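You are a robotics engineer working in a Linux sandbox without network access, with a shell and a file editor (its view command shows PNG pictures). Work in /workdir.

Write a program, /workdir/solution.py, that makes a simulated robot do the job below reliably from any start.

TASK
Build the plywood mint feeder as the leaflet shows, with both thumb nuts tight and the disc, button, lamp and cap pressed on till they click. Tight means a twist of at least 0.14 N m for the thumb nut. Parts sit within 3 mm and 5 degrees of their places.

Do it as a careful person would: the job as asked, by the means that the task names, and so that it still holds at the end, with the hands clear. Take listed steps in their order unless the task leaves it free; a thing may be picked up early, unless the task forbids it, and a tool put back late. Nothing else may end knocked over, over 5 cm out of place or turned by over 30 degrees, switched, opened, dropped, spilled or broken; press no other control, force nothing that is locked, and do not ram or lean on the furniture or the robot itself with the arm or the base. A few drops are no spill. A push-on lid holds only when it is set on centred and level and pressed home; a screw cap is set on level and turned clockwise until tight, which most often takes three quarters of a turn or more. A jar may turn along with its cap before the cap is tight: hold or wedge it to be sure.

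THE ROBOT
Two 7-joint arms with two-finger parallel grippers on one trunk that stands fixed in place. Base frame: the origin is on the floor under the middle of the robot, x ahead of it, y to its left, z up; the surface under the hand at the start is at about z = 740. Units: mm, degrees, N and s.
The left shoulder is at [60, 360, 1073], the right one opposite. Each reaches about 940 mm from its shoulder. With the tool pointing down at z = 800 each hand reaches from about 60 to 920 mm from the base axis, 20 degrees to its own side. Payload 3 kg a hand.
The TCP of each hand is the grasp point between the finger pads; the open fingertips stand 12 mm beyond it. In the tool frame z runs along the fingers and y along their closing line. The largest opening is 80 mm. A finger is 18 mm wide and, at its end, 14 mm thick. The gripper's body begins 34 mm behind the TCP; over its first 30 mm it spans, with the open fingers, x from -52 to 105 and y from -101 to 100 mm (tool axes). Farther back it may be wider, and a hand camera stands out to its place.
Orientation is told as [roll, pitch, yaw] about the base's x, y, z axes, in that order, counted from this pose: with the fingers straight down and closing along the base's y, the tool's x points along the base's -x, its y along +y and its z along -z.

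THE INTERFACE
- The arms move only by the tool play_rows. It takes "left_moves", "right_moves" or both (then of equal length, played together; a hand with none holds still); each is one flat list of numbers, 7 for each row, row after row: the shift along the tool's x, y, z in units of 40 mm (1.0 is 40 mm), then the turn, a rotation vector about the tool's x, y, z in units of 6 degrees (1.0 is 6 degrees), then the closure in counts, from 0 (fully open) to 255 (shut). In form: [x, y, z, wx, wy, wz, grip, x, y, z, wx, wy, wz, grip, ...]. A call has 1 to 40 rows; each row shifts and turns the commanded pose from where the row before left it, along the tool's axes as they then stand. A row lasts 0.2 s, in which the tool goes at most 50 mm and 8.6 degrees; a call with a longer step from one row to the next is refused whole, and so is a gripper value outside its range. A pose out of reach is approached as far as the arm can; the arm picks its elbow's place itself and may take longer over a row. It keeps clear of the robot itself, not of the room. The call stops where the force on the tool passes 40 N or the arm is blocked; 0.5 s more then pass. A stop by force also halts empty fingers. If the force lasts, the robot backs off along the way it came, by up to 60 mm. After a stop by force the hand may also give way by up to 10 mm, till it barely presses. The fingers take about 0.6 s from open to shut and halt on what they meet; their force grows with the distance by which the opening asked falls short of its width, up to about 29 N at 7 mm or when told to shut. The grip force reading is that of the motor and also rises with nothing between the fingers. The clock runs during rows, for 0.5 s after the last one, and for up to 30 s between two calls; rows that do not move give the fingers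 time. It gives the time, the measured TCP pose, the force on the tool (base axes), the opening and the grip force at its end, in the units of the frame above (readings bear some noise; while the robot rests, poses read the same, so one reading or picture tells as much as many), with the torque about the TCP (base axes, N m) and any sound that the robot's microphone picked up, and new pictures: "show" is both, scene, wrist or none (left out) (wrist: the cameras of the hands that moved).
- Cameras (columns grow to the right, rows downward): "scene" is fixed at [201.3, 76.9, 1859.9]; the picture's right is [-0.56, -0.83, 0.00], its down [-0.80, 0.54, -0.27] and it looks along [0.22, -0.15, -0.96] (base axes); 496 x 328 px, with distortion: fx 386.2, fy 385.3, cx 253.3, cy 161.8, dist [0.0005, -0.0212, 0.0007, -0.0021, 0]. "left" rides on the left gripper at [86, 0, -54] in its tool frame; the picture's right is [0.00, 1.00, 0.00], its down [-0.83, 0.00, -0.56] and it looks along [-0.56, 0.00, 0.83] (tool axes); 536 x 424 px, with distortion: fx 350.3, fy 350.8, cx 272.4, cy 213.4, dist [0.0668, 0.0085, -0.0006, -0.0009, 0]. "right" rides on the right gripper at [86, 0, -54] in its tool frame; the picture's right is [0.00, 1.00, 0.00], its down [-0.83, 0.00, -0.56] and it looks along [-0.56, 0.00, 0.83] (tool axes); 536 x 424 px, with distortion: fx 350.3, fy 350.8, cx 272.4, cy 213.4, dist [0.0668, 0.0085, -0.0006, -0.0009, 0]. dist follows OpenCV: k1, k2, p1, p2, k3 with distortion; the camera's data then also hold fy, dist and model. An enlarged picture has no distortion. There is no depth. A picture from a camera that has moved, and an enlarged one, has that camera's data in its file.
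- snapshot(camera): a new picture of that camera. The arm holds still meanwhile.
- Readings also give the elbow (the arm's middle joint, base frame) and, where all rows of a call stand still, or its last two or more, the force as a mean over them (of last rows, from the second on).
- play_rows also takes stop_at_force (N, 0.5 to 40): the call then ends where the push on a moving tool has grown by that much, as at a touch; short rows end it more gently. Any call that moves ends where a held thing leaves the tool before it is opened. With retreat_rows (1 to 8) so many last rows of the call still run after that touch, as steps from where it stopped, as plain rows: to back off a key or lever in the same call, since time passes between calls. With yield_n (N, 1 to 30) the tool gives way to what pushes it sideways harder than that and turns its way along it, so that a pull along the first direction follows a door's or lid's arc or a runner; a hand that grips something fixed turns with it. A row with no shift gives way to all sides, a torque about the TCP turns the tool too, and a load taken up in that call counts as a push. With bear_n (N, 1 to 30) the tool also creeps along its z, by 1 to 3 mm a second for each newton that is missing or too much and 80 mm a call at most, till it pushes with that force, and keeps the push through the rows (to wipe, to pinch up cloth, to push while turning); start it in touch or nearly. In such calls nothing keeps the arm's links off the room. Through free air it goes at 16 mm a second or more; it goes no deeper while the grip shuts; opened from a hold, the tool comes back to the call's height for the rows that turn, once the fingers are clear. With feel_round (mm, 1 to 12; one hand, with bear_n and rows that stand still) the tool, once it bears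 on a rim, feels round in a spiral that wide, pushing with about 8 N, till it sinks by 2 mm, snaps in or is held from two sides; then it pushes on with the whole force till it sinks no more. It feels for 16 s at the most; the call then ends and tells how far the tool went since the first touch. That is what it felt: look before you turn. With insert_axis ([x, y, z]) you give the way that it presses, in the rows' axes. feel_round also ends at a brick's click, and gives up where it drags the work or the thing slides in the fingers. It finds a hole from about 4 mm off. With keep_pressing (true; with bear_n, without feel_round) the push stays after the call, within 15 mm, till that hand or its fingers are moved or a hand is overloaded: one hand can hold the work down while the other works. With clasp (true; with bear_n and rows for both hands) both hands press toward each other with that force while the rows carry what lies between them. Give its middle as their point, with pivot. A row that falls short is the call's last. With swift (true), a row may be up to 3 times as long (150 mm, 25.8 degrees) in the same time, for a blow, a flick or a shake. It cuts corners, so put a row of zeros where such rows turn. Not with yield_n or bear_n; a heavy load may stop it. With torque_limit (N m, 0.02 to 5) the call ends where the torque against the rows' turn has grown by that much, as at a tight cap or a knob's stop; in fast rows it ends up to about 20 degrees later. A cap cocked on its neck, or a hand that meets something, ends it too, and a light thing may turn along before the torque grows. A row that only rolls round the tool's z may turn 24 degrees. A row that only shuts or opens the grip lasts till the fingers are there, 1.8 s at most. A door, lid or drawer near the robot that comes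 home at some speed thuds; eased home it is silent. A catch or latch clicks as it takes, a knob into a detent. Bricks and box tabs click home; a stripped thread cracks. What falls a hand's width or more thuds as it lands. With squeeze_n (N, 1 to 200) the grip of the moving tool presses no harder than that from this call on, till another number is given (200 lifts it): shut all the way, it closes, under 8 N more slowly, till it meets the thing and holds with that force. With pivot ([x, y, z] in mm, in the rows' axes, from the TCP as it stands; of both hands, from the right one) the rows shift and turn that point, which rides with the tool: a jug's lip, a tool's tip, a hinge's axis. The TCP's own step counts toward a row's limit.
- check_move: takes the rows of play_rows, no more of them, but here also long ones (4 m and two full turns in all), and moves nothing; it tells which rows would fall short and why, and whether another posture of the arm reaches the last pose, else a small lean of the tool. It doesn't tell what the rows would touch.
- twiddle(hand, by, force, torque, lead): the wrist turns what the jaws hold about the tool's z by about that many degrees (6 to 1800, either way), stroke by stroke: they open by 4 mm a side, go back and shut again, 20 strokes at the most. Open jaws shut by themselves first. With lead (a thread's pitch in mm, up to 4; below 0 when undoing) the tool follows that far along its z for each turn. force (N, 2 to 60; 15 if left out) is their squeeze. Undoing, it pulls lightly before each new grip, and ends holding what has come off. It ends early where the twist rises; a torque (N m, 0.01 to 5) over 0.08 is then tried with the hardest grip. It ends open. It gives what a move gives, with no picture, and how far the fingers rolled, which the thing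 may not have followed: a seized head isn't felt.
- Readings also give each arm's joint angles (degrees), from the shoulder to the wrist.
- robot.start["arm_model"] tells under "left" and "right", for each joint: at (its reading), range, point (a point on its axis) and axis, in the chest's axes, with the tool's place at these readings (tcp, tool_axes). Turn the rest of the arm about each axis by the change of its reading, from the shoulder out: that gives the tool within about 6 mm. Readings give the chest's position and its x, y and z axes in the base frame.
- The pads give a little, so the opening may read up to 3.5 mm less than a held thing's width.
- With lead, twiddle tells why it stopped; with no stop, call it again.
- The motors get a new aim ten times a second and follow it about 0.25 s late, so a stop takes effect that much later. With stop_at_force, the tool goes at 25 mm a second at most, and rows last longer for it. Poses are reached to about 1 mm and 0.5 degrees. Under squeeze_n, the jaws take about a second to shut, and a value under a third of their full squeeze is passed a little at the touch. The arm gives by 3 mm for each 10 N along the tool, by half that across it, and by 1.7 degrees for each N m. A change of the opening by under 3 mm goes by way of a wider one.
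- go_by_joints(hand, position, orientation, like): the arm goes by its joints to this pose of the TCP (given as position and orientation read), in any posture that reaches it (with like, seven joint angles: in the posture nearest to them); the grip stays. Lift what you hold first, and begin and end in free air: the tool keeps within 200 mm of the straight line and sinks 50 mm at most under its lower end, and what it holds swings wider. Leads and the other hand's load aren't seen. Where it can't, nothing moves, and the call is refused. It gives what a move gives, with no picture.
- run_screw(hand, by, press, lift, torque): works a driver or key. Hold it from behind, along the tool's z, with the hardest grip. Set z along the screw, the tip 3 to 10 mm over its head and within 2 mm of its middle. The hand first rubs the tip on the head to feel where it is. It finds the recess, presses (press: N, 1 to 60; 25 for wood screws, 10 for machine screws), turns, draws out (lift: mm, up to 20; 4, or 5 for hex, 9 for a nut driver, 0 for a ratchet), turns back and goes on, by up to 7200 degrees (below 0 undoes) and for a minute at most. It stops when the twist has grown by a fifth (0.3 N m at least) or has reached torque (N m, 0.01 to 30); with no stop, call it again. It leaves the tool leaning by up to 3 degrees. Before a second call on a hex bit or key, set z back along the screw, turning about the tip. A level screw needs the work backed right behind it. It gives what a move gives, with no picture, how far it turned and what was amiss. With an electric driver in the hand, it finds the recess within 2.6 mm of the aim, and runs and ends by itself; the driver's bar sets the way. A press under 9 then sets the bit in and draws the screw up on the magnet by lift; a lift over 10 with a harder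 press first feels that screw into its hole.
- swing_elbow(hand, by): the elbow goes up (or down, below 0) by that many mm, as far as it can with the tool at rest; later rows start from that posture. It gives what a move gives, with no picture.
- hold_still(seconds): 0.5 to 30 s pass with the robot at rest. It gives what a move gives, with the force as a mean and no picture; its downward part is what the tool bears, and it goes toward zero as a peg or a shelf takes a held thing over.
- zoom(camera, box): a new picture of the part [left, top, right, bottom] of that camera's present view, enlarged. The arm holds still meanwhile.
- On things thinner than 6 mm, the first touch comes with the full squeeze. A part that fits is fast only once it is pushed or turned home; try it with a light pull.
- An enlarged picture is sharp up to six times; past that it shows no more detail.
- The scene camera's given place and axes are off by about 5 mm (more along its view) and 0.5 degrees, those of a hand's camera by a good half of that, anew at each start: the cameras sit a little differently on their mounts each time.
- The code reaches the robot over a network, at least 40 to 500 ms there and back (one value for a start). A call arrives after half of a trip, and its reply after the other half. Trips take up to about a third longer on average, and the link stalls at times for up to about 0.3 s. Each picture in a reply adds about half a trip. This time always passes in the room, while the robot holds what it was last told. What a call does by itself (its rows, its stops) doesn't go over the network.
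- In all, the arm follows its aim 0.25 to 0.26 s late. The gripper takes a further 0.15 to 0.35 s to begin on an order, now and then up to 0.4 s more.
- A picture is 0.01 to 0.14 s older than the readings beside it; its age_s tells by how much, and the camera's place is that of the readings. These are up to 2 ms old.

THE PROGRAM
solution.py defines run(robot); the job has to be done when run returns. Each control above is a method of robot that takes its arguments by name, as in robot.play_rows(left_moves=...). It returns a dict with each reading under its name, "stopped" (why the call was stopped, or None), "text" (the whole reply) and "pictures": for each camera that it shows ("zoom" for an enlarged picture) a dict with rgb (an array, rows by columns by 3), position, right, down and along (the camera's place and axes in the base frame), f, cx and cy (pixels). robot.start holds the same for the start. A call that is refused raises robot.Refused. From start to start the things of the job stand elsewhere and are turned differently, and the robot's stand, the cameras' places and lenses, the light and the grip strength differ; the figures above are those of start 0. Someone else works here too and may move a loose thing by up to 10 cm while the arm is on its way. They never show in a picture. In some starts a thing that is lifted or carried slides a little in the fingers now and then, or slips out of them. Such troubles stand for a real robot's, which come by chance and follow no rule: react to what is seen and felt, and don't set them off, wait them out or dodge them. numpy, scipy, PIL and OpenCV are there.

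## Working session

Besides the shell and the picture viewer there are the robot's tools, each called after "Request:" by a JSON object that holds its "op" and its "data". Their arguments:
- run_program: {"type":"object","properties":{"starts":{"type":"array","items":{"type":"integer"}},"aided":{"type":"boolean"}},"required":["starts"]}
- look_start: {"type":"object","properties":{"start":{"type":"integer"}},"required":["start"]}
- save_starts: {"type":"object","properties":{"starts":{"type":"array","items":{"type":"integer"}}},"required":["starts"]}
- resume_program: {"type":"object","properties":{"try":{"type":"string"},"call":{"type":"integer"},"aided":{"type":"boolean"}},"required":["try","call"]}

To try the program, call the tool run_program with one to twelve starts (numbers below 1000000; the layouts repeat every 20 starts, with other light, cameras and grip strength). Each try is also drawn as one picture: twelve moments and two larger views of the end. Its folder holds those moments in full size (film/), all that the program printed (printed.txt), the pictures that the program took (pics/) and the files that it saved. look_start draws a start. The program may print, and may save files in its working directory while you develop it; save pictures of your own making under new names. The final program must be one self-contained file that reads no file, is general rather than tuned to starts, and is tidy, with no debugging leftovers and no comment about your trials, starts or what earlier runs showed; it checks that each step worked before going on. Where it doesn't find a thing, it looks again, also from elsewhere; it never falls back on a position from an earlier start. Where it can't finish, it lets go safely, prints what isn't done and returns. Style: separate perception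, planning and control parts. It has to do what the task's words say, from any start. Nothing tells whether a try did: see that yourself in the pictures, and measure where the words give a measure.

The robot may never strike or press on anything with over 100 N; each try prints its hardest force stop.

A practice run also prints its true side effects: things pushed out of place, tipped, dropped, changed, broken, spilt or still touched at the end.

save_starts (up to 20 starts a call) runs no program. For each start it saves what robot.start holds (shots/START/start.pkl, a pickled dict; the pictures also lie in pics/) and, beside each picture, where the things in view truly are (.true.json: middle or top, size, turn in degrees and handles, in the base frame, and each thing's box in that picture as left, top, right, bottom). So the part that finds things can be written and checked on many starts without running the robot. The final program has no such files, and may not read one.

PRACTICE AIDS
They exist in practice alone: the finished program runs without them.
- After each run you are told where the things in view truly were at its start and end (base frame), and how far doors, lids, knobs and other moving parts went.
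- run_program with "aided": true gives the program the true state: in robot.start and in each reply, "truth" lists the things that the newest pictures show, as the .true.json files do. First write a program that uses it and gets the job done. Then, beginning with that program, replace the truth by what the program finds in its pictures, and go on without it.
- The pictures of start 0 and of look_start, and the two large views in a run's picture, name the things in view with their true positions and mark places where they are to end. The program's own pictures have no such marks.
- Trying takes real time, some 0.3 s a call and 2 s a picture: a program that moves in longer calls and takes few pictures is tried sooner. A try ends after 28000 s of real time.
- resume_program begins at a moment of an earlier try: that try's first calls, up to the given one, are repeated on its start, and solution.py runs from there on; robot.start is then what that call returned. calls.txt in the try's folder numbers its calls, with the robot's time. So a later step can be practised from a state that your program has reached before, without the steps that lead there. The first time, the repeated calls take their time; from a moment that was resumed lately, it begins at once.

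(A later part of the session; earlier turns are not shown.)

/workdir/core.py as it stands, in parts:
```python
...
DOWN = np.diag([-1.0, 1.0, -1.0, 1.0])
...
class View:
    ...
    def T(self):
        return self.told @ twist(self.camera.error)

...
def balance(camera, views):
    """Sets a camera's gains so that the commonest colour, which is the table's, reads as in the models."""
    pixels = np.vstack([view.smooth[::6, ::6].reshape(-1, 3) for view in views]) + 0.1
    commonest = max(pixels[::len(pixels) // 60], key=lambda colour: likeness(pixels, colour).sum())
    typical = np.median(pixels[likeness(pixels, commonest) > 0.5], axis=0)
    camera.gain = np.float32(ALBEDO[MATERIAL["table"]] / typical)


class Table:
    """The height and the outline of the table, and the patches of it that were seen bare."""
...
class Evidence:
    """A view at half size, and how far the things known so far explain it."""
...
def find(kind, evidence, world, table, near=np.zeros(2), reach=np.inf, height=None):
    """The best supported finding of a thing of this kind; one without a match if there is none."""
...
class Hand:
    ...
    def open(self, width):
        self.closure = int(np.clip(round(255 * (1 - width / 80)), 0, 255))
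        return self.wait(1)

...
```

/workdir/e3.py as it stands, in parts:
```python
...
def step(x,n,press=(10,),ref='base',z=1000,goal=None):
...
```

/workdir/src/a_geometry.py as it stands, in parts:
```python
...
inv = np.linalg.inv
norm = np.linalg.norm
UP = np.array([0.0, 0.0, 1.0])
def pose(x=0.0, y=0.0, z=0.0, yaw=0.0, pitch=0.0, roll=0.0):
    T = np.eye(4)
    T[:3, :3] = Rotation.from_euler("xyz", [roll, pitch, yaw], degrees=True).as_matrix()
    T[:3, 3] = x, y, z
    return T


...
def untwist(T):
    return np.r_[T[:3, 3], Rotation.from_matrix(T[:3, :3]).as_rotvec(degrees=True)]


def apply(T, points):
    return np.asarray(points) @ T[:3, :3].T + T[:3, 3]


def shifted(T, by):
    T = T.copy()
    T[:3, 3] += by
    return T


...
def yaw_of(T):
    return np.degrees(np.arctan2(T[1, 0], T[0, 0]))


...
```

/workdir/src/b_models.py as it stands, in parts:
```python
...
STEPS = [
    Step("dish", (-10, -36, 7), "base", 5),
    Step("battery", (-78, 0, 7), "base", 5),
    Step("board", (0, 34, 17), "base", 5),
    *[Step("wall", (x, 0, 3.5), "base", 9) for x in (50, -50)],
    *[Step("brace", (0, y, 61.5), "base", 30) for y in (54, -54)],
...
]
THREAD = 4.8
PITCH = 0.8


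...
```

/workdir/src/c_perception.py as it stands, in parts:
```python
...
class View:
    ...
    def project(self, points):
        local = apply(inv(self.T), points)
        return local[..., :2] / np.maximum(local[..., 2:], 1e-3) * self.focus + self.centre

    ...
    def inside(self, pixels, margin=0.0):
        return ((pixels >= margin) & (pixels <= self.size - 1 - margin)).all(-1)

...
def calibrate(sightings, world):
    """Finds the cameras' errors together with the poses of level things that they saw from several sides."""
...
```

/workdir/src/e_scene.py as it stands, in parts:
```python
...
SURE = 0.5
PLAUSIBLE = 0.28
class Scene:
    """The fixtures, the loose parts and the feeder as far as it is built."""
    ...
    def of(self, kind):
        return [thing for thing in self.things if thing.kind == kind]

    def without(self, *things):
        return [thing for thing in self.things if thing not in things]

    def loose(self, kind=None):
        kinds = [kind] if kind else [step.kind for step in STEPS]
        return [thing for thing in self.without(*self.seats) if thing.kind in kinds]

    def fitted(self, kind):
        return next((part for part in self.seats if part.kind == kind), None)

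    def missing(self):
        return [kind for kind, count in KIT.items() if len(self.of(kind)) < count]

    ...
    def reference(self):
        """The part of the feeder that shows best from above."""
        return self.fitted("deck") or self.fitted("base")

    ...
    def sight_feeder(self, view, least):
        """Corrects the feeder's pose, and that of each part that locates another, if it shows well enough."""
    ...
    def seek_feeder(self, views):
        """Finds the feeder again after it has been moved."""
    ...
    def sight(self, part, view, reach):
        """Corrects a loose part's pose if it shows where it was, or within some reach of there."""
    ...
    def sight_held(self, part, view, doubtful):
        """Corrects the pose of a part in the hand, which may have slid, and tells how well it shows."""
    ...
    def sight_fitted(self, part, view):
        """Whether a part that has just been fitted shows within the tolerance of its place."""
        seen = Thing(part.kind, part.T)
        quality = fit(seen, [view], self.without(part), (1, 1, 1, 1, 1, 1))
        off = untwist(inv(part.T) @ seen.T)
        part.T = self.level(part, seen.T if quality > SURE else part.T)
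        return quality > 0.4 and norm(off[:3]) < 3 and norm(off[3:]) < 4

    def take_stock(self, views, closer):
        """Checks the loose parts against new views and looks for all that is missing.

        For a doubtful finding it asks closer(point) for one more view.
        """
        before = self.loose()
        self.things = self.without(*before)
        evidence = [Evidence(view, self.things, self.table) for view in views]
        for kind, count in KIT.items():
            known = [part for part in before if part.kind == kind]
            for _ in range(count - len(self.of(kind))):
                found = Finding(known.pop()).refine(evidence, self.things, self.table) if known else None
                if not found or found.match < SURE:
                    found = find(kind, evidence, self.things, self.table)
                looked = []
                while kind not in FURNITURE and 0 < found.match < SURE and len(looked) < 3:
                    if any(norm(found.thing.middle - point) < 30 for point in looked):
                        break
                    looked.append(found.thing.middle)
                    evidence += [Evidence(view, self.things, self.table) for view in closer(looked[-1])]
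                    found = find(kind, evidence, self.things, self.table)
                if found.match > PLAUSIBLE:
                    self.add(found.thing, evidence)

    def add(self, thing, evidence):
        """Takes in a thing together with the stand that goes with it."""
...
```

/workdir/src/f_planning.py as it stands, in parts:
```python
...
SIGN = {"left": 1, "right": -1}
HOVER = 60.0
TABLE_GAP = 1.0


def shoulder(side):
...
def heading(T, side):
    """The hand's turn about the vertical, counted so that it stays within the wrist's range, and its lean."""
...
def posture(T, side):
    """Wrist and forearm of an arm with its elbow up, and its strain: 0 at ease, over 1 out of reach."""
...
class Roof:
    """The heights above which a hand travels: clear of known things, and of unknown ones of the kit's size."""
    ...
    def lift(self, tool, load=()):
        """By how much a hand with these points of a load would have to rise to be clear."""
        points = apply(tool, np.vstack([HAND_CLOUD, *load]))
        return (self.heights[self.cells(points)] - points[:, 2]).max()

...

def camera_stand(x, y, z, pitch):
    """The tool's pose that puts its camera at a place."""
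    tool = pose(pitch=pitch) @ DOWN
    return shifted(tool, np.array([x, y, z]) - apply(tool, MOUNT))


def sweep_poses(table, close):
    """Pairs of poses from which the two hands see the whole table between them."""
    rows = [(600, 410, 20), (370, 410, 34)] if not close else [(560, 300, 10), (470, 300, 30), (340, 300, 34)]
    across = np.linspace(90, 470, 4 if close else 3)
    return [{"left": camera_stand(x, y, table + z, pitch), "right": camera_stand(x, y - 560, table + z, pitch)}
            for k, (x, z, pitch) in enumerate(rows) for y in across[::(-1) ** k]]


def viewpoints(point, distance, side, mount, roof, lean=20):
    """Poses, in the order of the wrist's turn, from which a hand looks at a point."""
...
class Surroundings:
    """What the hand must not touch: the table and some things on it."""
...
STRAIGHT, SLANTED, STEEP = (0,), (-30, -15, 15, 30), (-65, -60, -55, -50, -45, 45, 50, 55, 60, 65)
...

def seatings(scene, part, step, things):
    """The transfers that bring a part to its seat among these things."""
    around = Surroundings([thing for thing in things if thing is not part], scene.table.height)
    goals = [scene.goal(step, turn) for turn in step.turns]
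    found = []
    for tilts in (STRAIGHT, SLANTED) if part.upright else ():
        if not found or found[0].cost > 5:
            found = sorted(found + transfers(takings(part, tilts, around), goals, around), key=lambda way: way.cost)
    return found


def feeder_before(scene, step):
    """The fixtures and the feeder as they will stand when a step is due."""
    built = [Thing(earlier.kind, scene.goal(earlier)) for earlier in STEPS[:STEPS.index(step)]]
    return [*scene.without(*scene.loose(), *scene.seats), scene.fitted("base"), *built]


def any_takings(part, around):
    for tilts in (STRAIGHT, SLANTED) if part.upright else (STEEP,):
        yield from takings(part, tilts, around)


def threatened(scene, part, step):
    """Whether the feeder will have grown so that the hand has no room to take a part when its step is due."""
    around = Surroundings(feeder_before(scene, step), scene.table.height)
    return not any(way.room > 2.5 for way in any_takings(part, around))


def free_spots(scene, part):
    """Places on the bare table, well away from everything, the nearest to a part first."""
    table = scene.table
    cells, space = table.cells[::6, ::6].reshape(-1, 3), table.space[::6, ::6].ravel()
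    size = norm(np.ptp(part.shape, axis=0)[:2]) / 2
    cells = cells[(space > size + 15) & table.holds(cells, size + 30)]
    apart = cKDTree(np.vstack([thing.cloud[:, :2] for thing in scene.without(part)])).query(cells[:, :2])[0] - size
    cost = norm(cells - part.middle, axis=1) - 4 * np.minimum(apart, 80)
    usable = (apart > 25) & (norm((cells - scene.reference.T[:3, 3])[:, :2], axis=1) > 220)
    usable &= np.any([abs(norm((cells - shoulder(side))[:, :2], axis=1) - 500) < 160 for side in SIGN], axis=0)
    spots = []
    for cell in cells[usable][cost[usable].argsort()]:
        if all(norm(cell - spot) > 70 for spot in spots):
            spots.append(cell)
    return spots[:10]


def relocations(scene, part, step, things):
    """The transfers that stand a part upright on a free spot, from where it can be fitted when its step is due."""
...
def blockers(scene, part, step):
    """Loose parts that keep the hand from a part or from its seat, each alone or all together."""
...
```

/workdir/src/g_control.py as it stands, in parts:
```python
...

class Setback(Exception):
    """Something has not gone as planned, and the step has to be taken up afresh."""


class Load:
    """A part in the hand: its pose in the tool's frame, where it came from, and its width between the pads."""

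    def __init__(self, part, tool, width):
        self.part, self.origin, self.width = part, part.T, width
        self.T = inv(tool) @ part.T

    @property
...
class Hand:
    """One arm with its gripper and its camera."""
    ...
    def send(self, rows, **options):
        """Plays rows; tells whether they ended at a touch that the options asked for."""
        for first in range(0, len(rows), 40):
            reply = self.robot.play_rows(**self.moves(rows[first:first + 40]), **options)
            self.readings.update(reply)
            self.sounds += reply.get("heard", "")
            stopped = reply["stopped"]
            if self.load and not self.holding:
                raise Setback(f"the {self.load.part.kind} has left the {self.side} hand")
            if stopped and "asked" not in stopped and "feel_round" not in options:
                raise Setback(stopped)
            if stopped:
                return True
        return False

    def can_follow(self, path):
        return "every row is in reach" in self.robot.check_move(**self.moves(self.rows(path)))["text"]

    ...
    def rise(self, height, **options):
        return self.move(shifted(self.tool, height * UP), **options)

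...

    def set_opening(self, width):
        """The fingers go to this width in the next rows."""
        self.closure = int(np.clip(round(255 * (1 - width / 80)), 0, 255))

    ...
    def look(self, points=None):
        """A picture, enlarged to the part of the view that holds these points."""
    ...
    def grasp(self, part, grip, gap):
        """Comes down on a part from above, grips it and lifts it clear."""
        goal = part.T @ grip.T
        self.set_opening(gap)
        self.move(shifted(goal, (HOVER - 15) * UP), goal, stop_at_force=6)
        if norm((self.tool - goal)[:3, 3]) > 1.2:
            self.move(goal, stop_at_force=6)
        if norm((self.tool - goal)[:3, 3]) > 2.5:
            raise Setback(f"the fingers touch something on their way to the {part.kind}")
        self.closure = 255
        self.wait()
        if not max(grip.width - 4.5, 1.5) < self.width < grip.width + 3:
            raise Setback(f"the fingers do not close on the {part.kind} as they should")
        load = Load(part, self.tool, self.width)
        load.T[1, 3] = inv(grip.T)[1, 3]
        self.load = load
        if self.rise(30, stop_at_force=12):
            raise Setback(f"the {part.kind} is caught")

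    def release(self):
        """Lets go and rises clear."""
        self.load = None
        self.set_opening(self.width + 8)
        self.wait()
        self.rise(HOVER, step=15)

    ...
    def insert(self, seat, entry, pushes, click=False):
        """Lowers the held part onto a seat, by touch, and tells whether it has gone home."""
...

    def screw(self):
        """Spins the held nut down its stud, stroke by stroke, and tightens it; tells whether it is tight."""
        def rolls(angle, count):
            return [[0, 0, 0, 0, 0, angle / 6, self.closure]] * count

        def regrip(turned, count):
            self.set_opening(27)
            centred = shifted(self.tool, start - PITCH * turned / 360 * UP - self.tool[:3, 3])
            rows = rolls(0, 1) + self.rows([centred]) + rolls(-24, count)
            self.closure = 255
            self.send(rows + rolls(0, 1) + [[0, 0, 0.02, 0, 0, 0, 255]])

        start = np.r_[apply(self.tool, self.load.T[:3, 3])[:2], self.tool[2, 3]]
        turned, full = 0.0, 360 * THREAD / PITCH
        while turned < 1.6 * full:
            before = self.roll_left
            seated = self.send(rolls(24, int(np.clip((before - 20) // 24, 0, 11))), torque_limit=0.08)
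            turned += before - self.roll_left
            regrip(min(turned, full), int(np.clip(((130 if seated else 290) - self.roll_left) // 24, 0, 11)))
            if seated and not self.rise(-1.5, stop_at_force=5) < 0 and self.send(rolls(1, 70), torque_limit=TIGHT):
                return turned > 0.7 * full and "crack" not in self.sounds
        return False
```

```bash
cd /workdir && python3 - <<'E'
p='src/g_control.py';s=open(p).read()
a=s.index('    def screw(self):')
s=s[:a]+'''    def screw(self, seat):
        """Spins the held nut down its stud, stroke by stroke, and tightens it; tells whether it is tight."""
        def rolls(angle, count):
            return [[0, 0, 0, 0, 0, angle / 6, self.closure]] * int(np.clip(count, 0, 40))

        def regrip(stroke):
            self.set_opening(self.load.width + 8.5)
            rows = rolls(0, 1) + self.rows([pose(*axis, heading(self.tool, self.side)[0]) @ DOWN])
            rows += rolls(-24, (stroke - self.roll_left) // 24)
            self.closure = 255
            self.send(rows + rolls(0, 1) + [[0, 0, 0.02, 0, 0, 0, 255]])

        axis = np.r_[apply(self.tool, self.load.T[:3, 3])[:2], seat[2, 3] + 18.5]
        self.send(rolls(-24, (170 - self.roll_left) // 24))
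        for _ in range(2):
            for _ in range(13):
                if self.send(rolls(24, (self.roll_left - 20) // 24), torque_limit=0.08):
                    break
                regrip(300)
            else:
                return False
            regrip(150)
            self.rise(-1.5, stop_at_force=5)
            if self.send(rolls(1.5, 40), torque_limit=TIGHT):
                return "crack" not in self.sounds
            regrip(300)
        return False


def look_together(hands, goals, roof):
    """Brings both hands to their goals at once and returns what their cameras see there."""
    rows = []
    for hand in hands:
        hand.closure = 0
        goal = shifted(goals[hand.side], max(0, roof.lift(goals[hand.side])) * UP)
        rows.append(hand.rows(roof.flight(hand.tool, goal, hand.side)))
    count = max(map(len, rows)) + 1
    for first in range(0, count, 40):
        moves = {}
        for hand, own in zip(hands, rows):
            moves.update(hand.moves((own + [[0] * 7] * count)[first:min(first + 40, count)]))
        reply = hands[0].robot.play_rows(**moves, show="wrist")
        hands[0].readings.update(reply)
    return [hand.view(reply["pictures"][hand.side]) for hand in hands]
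'''
s=s.replace('''class Setback(Exception):''','''TIGHT = 0.2


class Setback(Exception):''')
s=s.replace('''        for first in range(0, len(rows), 40):
            reply = self.robot.play_rows(**self.moves(rows[first:first + 40]), **options)
''','''        for first in range(0, len(rows), 40):
            try:
                reply = self.robot.play_rows(**self.moves(rows[first:first + 40]), **options)
            except self.robot.Refused as refusal:
                raise Setback(str(refusal)) from refusal
''')
s=s.replace('''        load = Load(part, self.tool, self.width)
        load.T[1, 3] = inv(grip.T)[1, 3]
        self.load = load
''','''        self.load = Load(part, inv(grip.T), self.width)
''').replace('''    def __init__(self, part, tool, width):
        self.part, self.origin, self.width = part, part.T, width
        self.T = inv(tool) @ part.T
''','''    def __init__(self, part, T, width):
        self.part, self.T, self.origin, self.width = part, T, part.T, width
''')
s=s.replace('''    def set_opening(''','''    def set_opening(''')
open(p,'w').write(s)
p='src/f_planning.py';s=open(p).read()
s=s.replace('''    for tilts in (STRAIGHT, SLANTED) if part.upright else ():
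        if not found or found[0].cost > 5:''','''    for tilts in (STRAIGHT, SLANTED)[:1 if step.end == "screw" else 2] if part.upright else ():
        if not found or found[0].cost > 5:''')
a=s.index('def threatened');b=s.index('def free_spots')
s=s[:a]+'''def room_later(scene, part, step):
    """How much room the hand will have to take a part when its step is due, as far as it matters."""
    room = 0.0
    for way in any_takings(part, Surroundings(feeder_before(scene, step), scene.table.height)):
        room = max(room, way.room)
        if room >= AMPLE:
            break
    return room


'''+s[b:]
s=s.replace('''TABLE_GAP = 1.0
''','''TABLE_GAP = 1.0
AMPLE = 2.5
''')
s=s.replace('''def camera_stand(''','''def parking(side, table):
    return pose(340, 640 * SIGN[side], table + 310) @ DOWN


def camera_stand(''')
open(p,'w').write(s)
p='src/b_models.py';s=open(p).read()
s=s.replace('''THREAD = 4.8
PITCH = 0.8
''','''# How far above its seat a nut rests on the start of its thread.
THREAD = 4.8
''')
open(p,'w').write(s)
E
cat > src/h_task.py <<'E'


# ======================================================================================
# The job
# ======================================================================================

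TABLE_ABOUT = 740.0


class Failure(Exception):
    """The job cannot be taken any further."""


class Builder:
    """Takes the steps of the leaflet, and takes up afresh any that goes wrong."""

    def __init__(self, robot):
        readings = dict(robot.start)
        self.hands = {side: Hand(robot, side, readings) for side in SIGN}
        self.scene = None
        self.spoilt = []
        self.within_reach = set()

    # Getting about

    @property
    def table(self):
        return self.scene.table.height if self.scene else TABLE_ABOUT

    def roof(self):
        held = [hand.load.part for hand in self.hands.values() if hand.load]
        return Roof(self.scene.without(*held) if self.scene else [], self.table)

    def park(self, *hands):
        for hand in hands:
            if SIGN[hand.side] * hand.tool[1, 3] < 600 or hand.tool[2, 3] < self.table + 250:
                hand.fly(parking(hand.side, self.table), self.roof())

    def give_way_to(self, hand):
        self.park(*(other for other in self.hands.values() if other is not hand))

    def fly(self, hand, goal):
        self.give_way_to(hand)
        hand.fly(goal, self.roof())

    # Looking

    def sweep(self, close=False):
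        hands = list(self.hands.values())
        return [view for goals in sweep_poses(self.table, close) for view in look_together(hands, goals, self.roof())]

    def closer(self, point, distance=230, hand=None):
        """A view of a point from above, in a list that is empty if no hand can give one."""
        def effort(choice):
            hand, tool = choice
            return norm(untwist(inv(hand.tool) @ tool) * [1, 1, 1, 5, 5, 5]) + 600 * posture(tool, hand.side)[2]

        roof = self.roof()
        choices = [(hand, tool) for hand in ([hand] if hand else self.hands.values())
                   for tool in viewpoints(point, distance, hand.side, hand.camera.mount, roof)]
        if not choices:
            return []
        hand, tool = min(choices, key=effort)
        self.fly(hand, tool)
        return [hand.look()]

    def views_round(self, thing, hand):
        """Views of a thing with the wrist turned in four ways, from two distances."""
        views = []
        for share, distance, lean in (0.1, 300, 20), (0.4, 220, 5), (0.65, 300, 10), (0.9, 220, 20):
            tools = viewpoints(thing.middle, distance, hand.side, hand.camera.mount, self.roof(), lean)
            if tools:
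                share = 1 - share if hand.side == "left" else share
                self.fly(hand, tools[int(share * len(tools))])
                views.append(hand.look())
        return views

    def get_bearings(self):
        """Surveys the table, calibrates the cameras on the base and the deck, and finds all the parts."""
        views = self.sweep()
        for hand in self.hands.values():
            balance(hand.camera, [view for view in views if view.camera is hand.camera])
        self.scene = Scene(Table(views, self.table))
        self.scene.sketch(views)
        base = self.scene.fitted("base")
        if not base:
            raise Failure("the base is not to be seen")
        close = [view for hand in self.hands.values() for view in self.views_round(base, hand)]
        calibrate([(thing, view) for thing in (base, *self.scene.of("deck")) for view in views + close
                   if view.inside(view.project(thing.middle), 40)], self.scene.things)
        self.scene = Scene(Table(views, base.T[2, 3]))
        self.scene.take_stock(views + close[1::4], self.closer)
        if not self.scene.fitted("base"):
            raise Failure("the base is not to be seen")

    def survey(self, kind):
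        """Looks over the whole table again, from nearer by if a part of this kind stays missing."""
        for close in (False, True):
            if kind in self.scene.missing():
                self.find_feeder()
                self.park(*self.hands.values())
                self.scene.take_stock(self.sweep(close), self.closer)

    def find_feeder(self, hand=None):
        for distance in (330, 430):
            if self.scene.seek_feeder(self.closer(self.scene.reference.middle, distance, hand)):
                return
        raise Failure("the feeder is not to be seen")

    def seek(self, part, hand=None):
        """Looks round the place where a part was; forgets it if it is not there."""
        if not any(self.scene.sight(part, view, 170) for view in self.closer(part.middle, 330, hand)):
            self.scene.things.remove(part)

    # Handling

    def feasible(self, ways):
        """The best of some transfers that the arm can follow; those like earlier mishaps come last."""
        for _ in range(6 if ways else 0):
            way = min(ways[:400], key=lambda way: way.cost + 4 * sum(map(way.resembles, self.spoilt)))
            hand = self.hands[way.side]
            self.give_way_to(hand)
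            if hand.can_follow(rehearsal(hand.tool, way, self.roof())):
                return way
            self.spoilt.append(way)
        return None

    def take(self, way):
        hand, part = self.hands[way.side], way.part
        self.fly(hand, shifted(way.taken, HOVER * UP))
        if not self.scene.sight(part, hand.look(), 110):
            self.seek(part, hand)
            raise Setback(f"the {part.kind} is not where it was")
        off = untwist(inv(way.taken) @ part.T @ way.grip.T)
        if norm(off[:3]) > 4 or norm(off[3:]) > 6:
            raise Setback(f"the {part.kind} does not lie as it was first seen")
        self.spoilt.append(way)
        hand.grasp(part, way.grip, way.gap)
        return hand

    def hover(self, hand, goal, entry, doubtful=False):
        """Holds the load above a goal and measures how it sits in the hand."""
        load = hand.load
        self.fly(hand, shifted(goal @ inv(load.T), max(55, entry + 20) * UP))
        view = hand.look(apply(hand.tool, load.cloud))
        if self.scene.sight_held(load.part, view, doubtful) < PLAUSIBLE:
            raise Setback(f"the {load.part.kind} does not show in the hand as it should")
        load.T = inv(view.tool) @ load.part.T

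    def set_down(self, hand, goal):
        part = hand.load.part
        self.hover(hand, goal, 0)
        hand.insert(goal, 12, (6,))
        hand.release()
        part.T = goal

    def relocate(self, way):
        self.set_down(self.take(way), way.goal)
        way.part.T = pose(*way.goal[:2, 3], self.table, yaw_of(way.goal))
        self.spoilt.remove(way)

    def seat(self, hand, step, turn):
        """Puts the load in its place on the feeder."""
        scene = self.scene
        for attempt in range(4):
            self.hover(hand, scene.goal(step, turn), step.entry, attempt > 0)
            if not scene.sight_feeder(hand.look(), SURE):
                self.find_feeder(hand)
                self.hover(hand, scene.goal(step, turn), step.entry)
                scene.sight_feeder(hand.look(), PLAUSIBLE)
            goal = shifted(scene.goal(step, turn), THREAD * UP * (step.end == "screw"))
            if hand.insert(goal, step.entry - THREAD * (step.end == "screw"), step.pushes, step.end == "click"):
                return
            hand.rise(step.entry + 5, stop_at_force=12)
        raise Setback(f"the {step.kind} does not go home")

    def assemble(self, way, step):
        scene, part = self.scene, way.part
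        turn = yaw_of(inv(scene.goal(step)) @ way.goal)
        hand = self.take(way)
        self.seat(hand, step, turn)
        part.T = scene.goal(step, turn)
        scene.seats[part] = step.seat @ pose(yaw=turn)
        if step.end == "screw" and not hand.screw(part.T):
            raise Failure("a thumb nut does not come tight")
        hand.release()
        if not self.in_place(part, hand.look()) and not any(self.in_place(part, view)
                                                            for view in self.closer(part.middle, 200, hand)):
            if step.end == "rest":
                del scene.seats[part]
                self.seek(part, hand)
                raise Setback(f"the {part.kind} does not show in its place")
            print(f"The {part.kind} went home by sound and touch, but does not show clearly in its place.")
        self.spoilt.clear()

    def in_place(self, part, view):
        self.scene.sight_feeder(view, SURE)
        return self.scene.sight_fitted(part, view)

    def let_go(self, hand):
        """Frees a hand: a loose part goes back to where it came from, or else down onto what is below."""
        load = hand.load
        if load and not hand.holding:
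            hand.load = None
            self.scene.seats.pop(load.part, None)
            self.scene.things.remove(load.part)
            self.survey(load.part.kind)
        elif load and load.part in self.scene.seats:
            hand.release()
        elif load:
            try:
                self.set_down(hand, load.origin)
            except Setback:
                if hand.load and hand.holding:
                    hand.rise(self.table - hand.tool[2, 3], stop_at_force=4)
                hand.release()
                self.seek(load.part, hand)
        elif hand.closure:
            hand.release()

    # Choosing what to do

    def look_ahead(self, step):
        """Moves any part that the growing feeder would put out of the hand's reach."""
        for later in {later.kind: later for later in STEPS[STEPS.index(step) + 1:]}.values():
            for part in set(self.scene.loose(later.kind)) - self.within_reach:
                room = room_later(self.scene, part, later)
                ways = relocations(self.scene, part, later, self.scene.things) if room < AMPLE else []
                way = self.feasible([way for way in ways if way.room > room + 0.5])
                if way:
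                    self.relocate(way)
                if room >= AMPLE:
                    self.within_reach.add(part)

    def make_way(self, parts, step):
        """Stands a part up, or moves what is in its way, or moves it to where another grip is possible."""
        scene = self.scene
        for part in parts:
            others = [] if not part.upright and relocations(scene, part, step, scene.things) else blockers(scene, part, step)
            for moved in (*others, part):
                due = step if moved is part else next(later for later in STEPS if later.kind == moved.kind)
                way = self.feasible(relocations(scene, moved, due, scene.things))
                if way:
                    return self.relocate(way)
        raise Failure(f"no grip brings the {step.kind} to its place")

    def attempt(self, step):
        """Takes one step, or one move towards it; tells whether the step is done."""
        scene = self.scene
        self.look_ahead(step)
        if not scene.loose(step.kind):
            self.survey(step.kind)
        parts = scene.loose(step.kind)
        if not parts:
            raise Failure(f"the {step.kind} is not to be found")
        ways = [way for part in parts for way in seatings(scene, part, step, scene.things)]
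        way = self.feasible(sorted(ways, key=lambda way: way.cost))
        if way:
            self.assemble(way, step)
        else:
            self.make_way(parts, step)
        return way is not None

    def carry_out(self, step):
        for _ in range(10):
            try:
                for hand in self.hands.values():
                    self.let_go(hand) if hand.load else None
                if self.attempt(step):
                    return
            except Setback as setback:
                print(f"Taking up the {step.kind} again: {setback}.")
                for hand in self.hands.values():
                    if not hand.load and hand.closure:
                        hand.release()
        raise Failure(f"the {step.kind} could not be fitted")

    def withdraw(self):
        for hand in self.hands.values():
            try:
                self.let_go(hand)
                self.park(hand)
            except (Setback, Failure) as trouble:
                print(f"While withdrawing: {trouble}.")


def run(robot):
    builder = Builder(robot)
    left = list(STEPS)
    try:
        builder.get_bearings()
        while left:
            builder.carry_out(left[0])
            left.pop(0)
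        print("The feeder is built.")
    except (Failure, Setback, robot.Refused) as trouble:
        print(f"Stopped: {trouble}.  Not done: {', '.join(step.kind for step in left)}.")
    builder.withdraw()
E
python3 - <<'E'
p='/workdir/src/f_planning.py';s=open(p).read()
s=s.replace('''def seatings(''','''def rehearsal(tool, way, roof):
    """A few poses along the whole of a transfer, for the arm to check."""
    path = []
    for goal in way.taken, way.goal @ way.grip.T:
        above = shifted(goal, HOVER * UP)
        flight = roof.flight(tool, above, way.side)
        path += [flight[k] for k in np.unique(np.linspace(0, len(flight) - 1, 14).astype(int))] + [goal, above]
        tool = above
    return path


def seatings(''')
open(p,'w').write(s)
p='/workdir/src/e_scene.py';s=open(p).read()
s=s.replace('''    def take_stock(''','''    def sketch(self, views):
        """Finds the largest things roughly, as far as cameras allow that are not yet calibrated."""
        evidence = [Evidence(view, [], self.table) for view in views]
        for kind in ("leaflet", "base", "deck"):
            found = find(kind, evidence, self.things, self.table)
            if found.gain > 0:
                self.add(found.thing, evidence)

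    def take_stock(''')
open(p,'w').write(s)
E
cat o1.txt o2.txt
```

```text
20 61s closer 4 missing [] servo 0/0 e0 y2 q0.44; battery 0/0 e1 y-0 q0.35; button 0/0 e0 y0 q0.43; lamp 0/0 e-1 y0 q0.48
21 65s closer 5 missing ['button'] cap 0/0 e-1 y0 q0.45; servo 89/10 e3 y0 q0.78; nut 0/0 e-1 y0 q0.43; nut 0/0 e-1 y0 q0.47; lamp 0/0 e-1 y0 q0.43
22 52s closer 5 missing [] leaflet 0/0 e-1 y0 q0.49; brace 0/3 e1 y-0 q0.38; servo 0/0 e1 y-0 q0.49; battery 0/0 e2 y-0 q0.44; button 0/0 e1 y0 q0.46; spacer 90/6 e772 y0 q0.61; spacer 0/0 e1 y0 q0.44
30 66s closer 5 missing ['button', 'spacer'] brace 0/3 e0 y0 q0.49; brace 0/3 e0 y0 q0.30; lamp 0/0 e-1 y0 q0.43
31 52s closer 1 missing [] spacer 90/9 e539 y0 q0.39
32 52s closer 4 missing ['servo'] nut 0/0 e-1 y0 q0.44; spacer 89/9 e425 y0 q0.47; spacer 0/0 e1 y0 q0.48
```

```bash
cd /workdir; ls; wc -l src/*; cat o1.txt; cat o2.txt; ps aux | grep python | head
```

```text
__pycache__
cal.pkl
colours.pkl
core.py
core0.py
dbg.py
e1.py
e2.py
e3.py
e4.py
exp0.py
lib0.py
meas.py
mk.py
mont.py
o1.txt
o2.txt
pics
runs
shots
solution.py
src
start0
sv.py
t1.py
t10.py
t11.py
t12.py
t13.py
t14.py
t15.py
t16.py
t17.py
t18.py
t2.py
t3.py
t4.py
t5.py
t6.py
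t7.py
t8.py
t9.py
v
  191 src/a_geometry.py
  246 src/b_models.py
  249 src/c_perception.py
  268 src/d_search.py
  173 src/e_scene.py
  391 src/f_planning.py
  236 src/g_control.py
  298 src/h_task.py
 2052 total
20 61s closer 4 missing [] servo 0/0 e0 y2 q0.44; battery 0/0 e1 y-0 q0.35; button 0/0 e0 y0 q0.43; lamp 0/0 e-1 y0 q0.48
21 65s closer 5 missing ['button'] cap 0/0 e-1 y0 q0.45; servo 89/10 e3 y0 q0.78; nut 0/0 e-1 y0 q0.43; nut 0/0 e-1 y0 q0.47; lamp 0/0 e-1 y0 q0.43
22 52s closer 5 missing [] leaflet 0/0 e-1 y0 q0.49; brace 0/3 e1 y-0 q0.38; servo 0/0 e1 y-0 q0.49; battery 0/0 e2 y-0 q0.44; button 0/0 e1 y0 q0.46; spacer 90/6 e772 y0 q0.61; spacer 0/0 e1 y0 q0.44
30 66s closer 5 missing ['button', 'spacer'] brace 0/3 e0 y0 q0.49; brace 0/3 e0 y0 q0.30; lamp 0/0 e-1 y0 q0.43
31 52s closer 1 missing [] spacer 90/9 e539 y0 q0.39
32 52s closer 4 missing ['servo'] nut 0/0 e-1 y0 q0.44; spacer 89/9 e425 y0 q0.47; spacer 0/0 e1 y0 q0.48
agent     4157  0.0  0.0   4320  2668 ?        S    02:21   0:00 grep python
```

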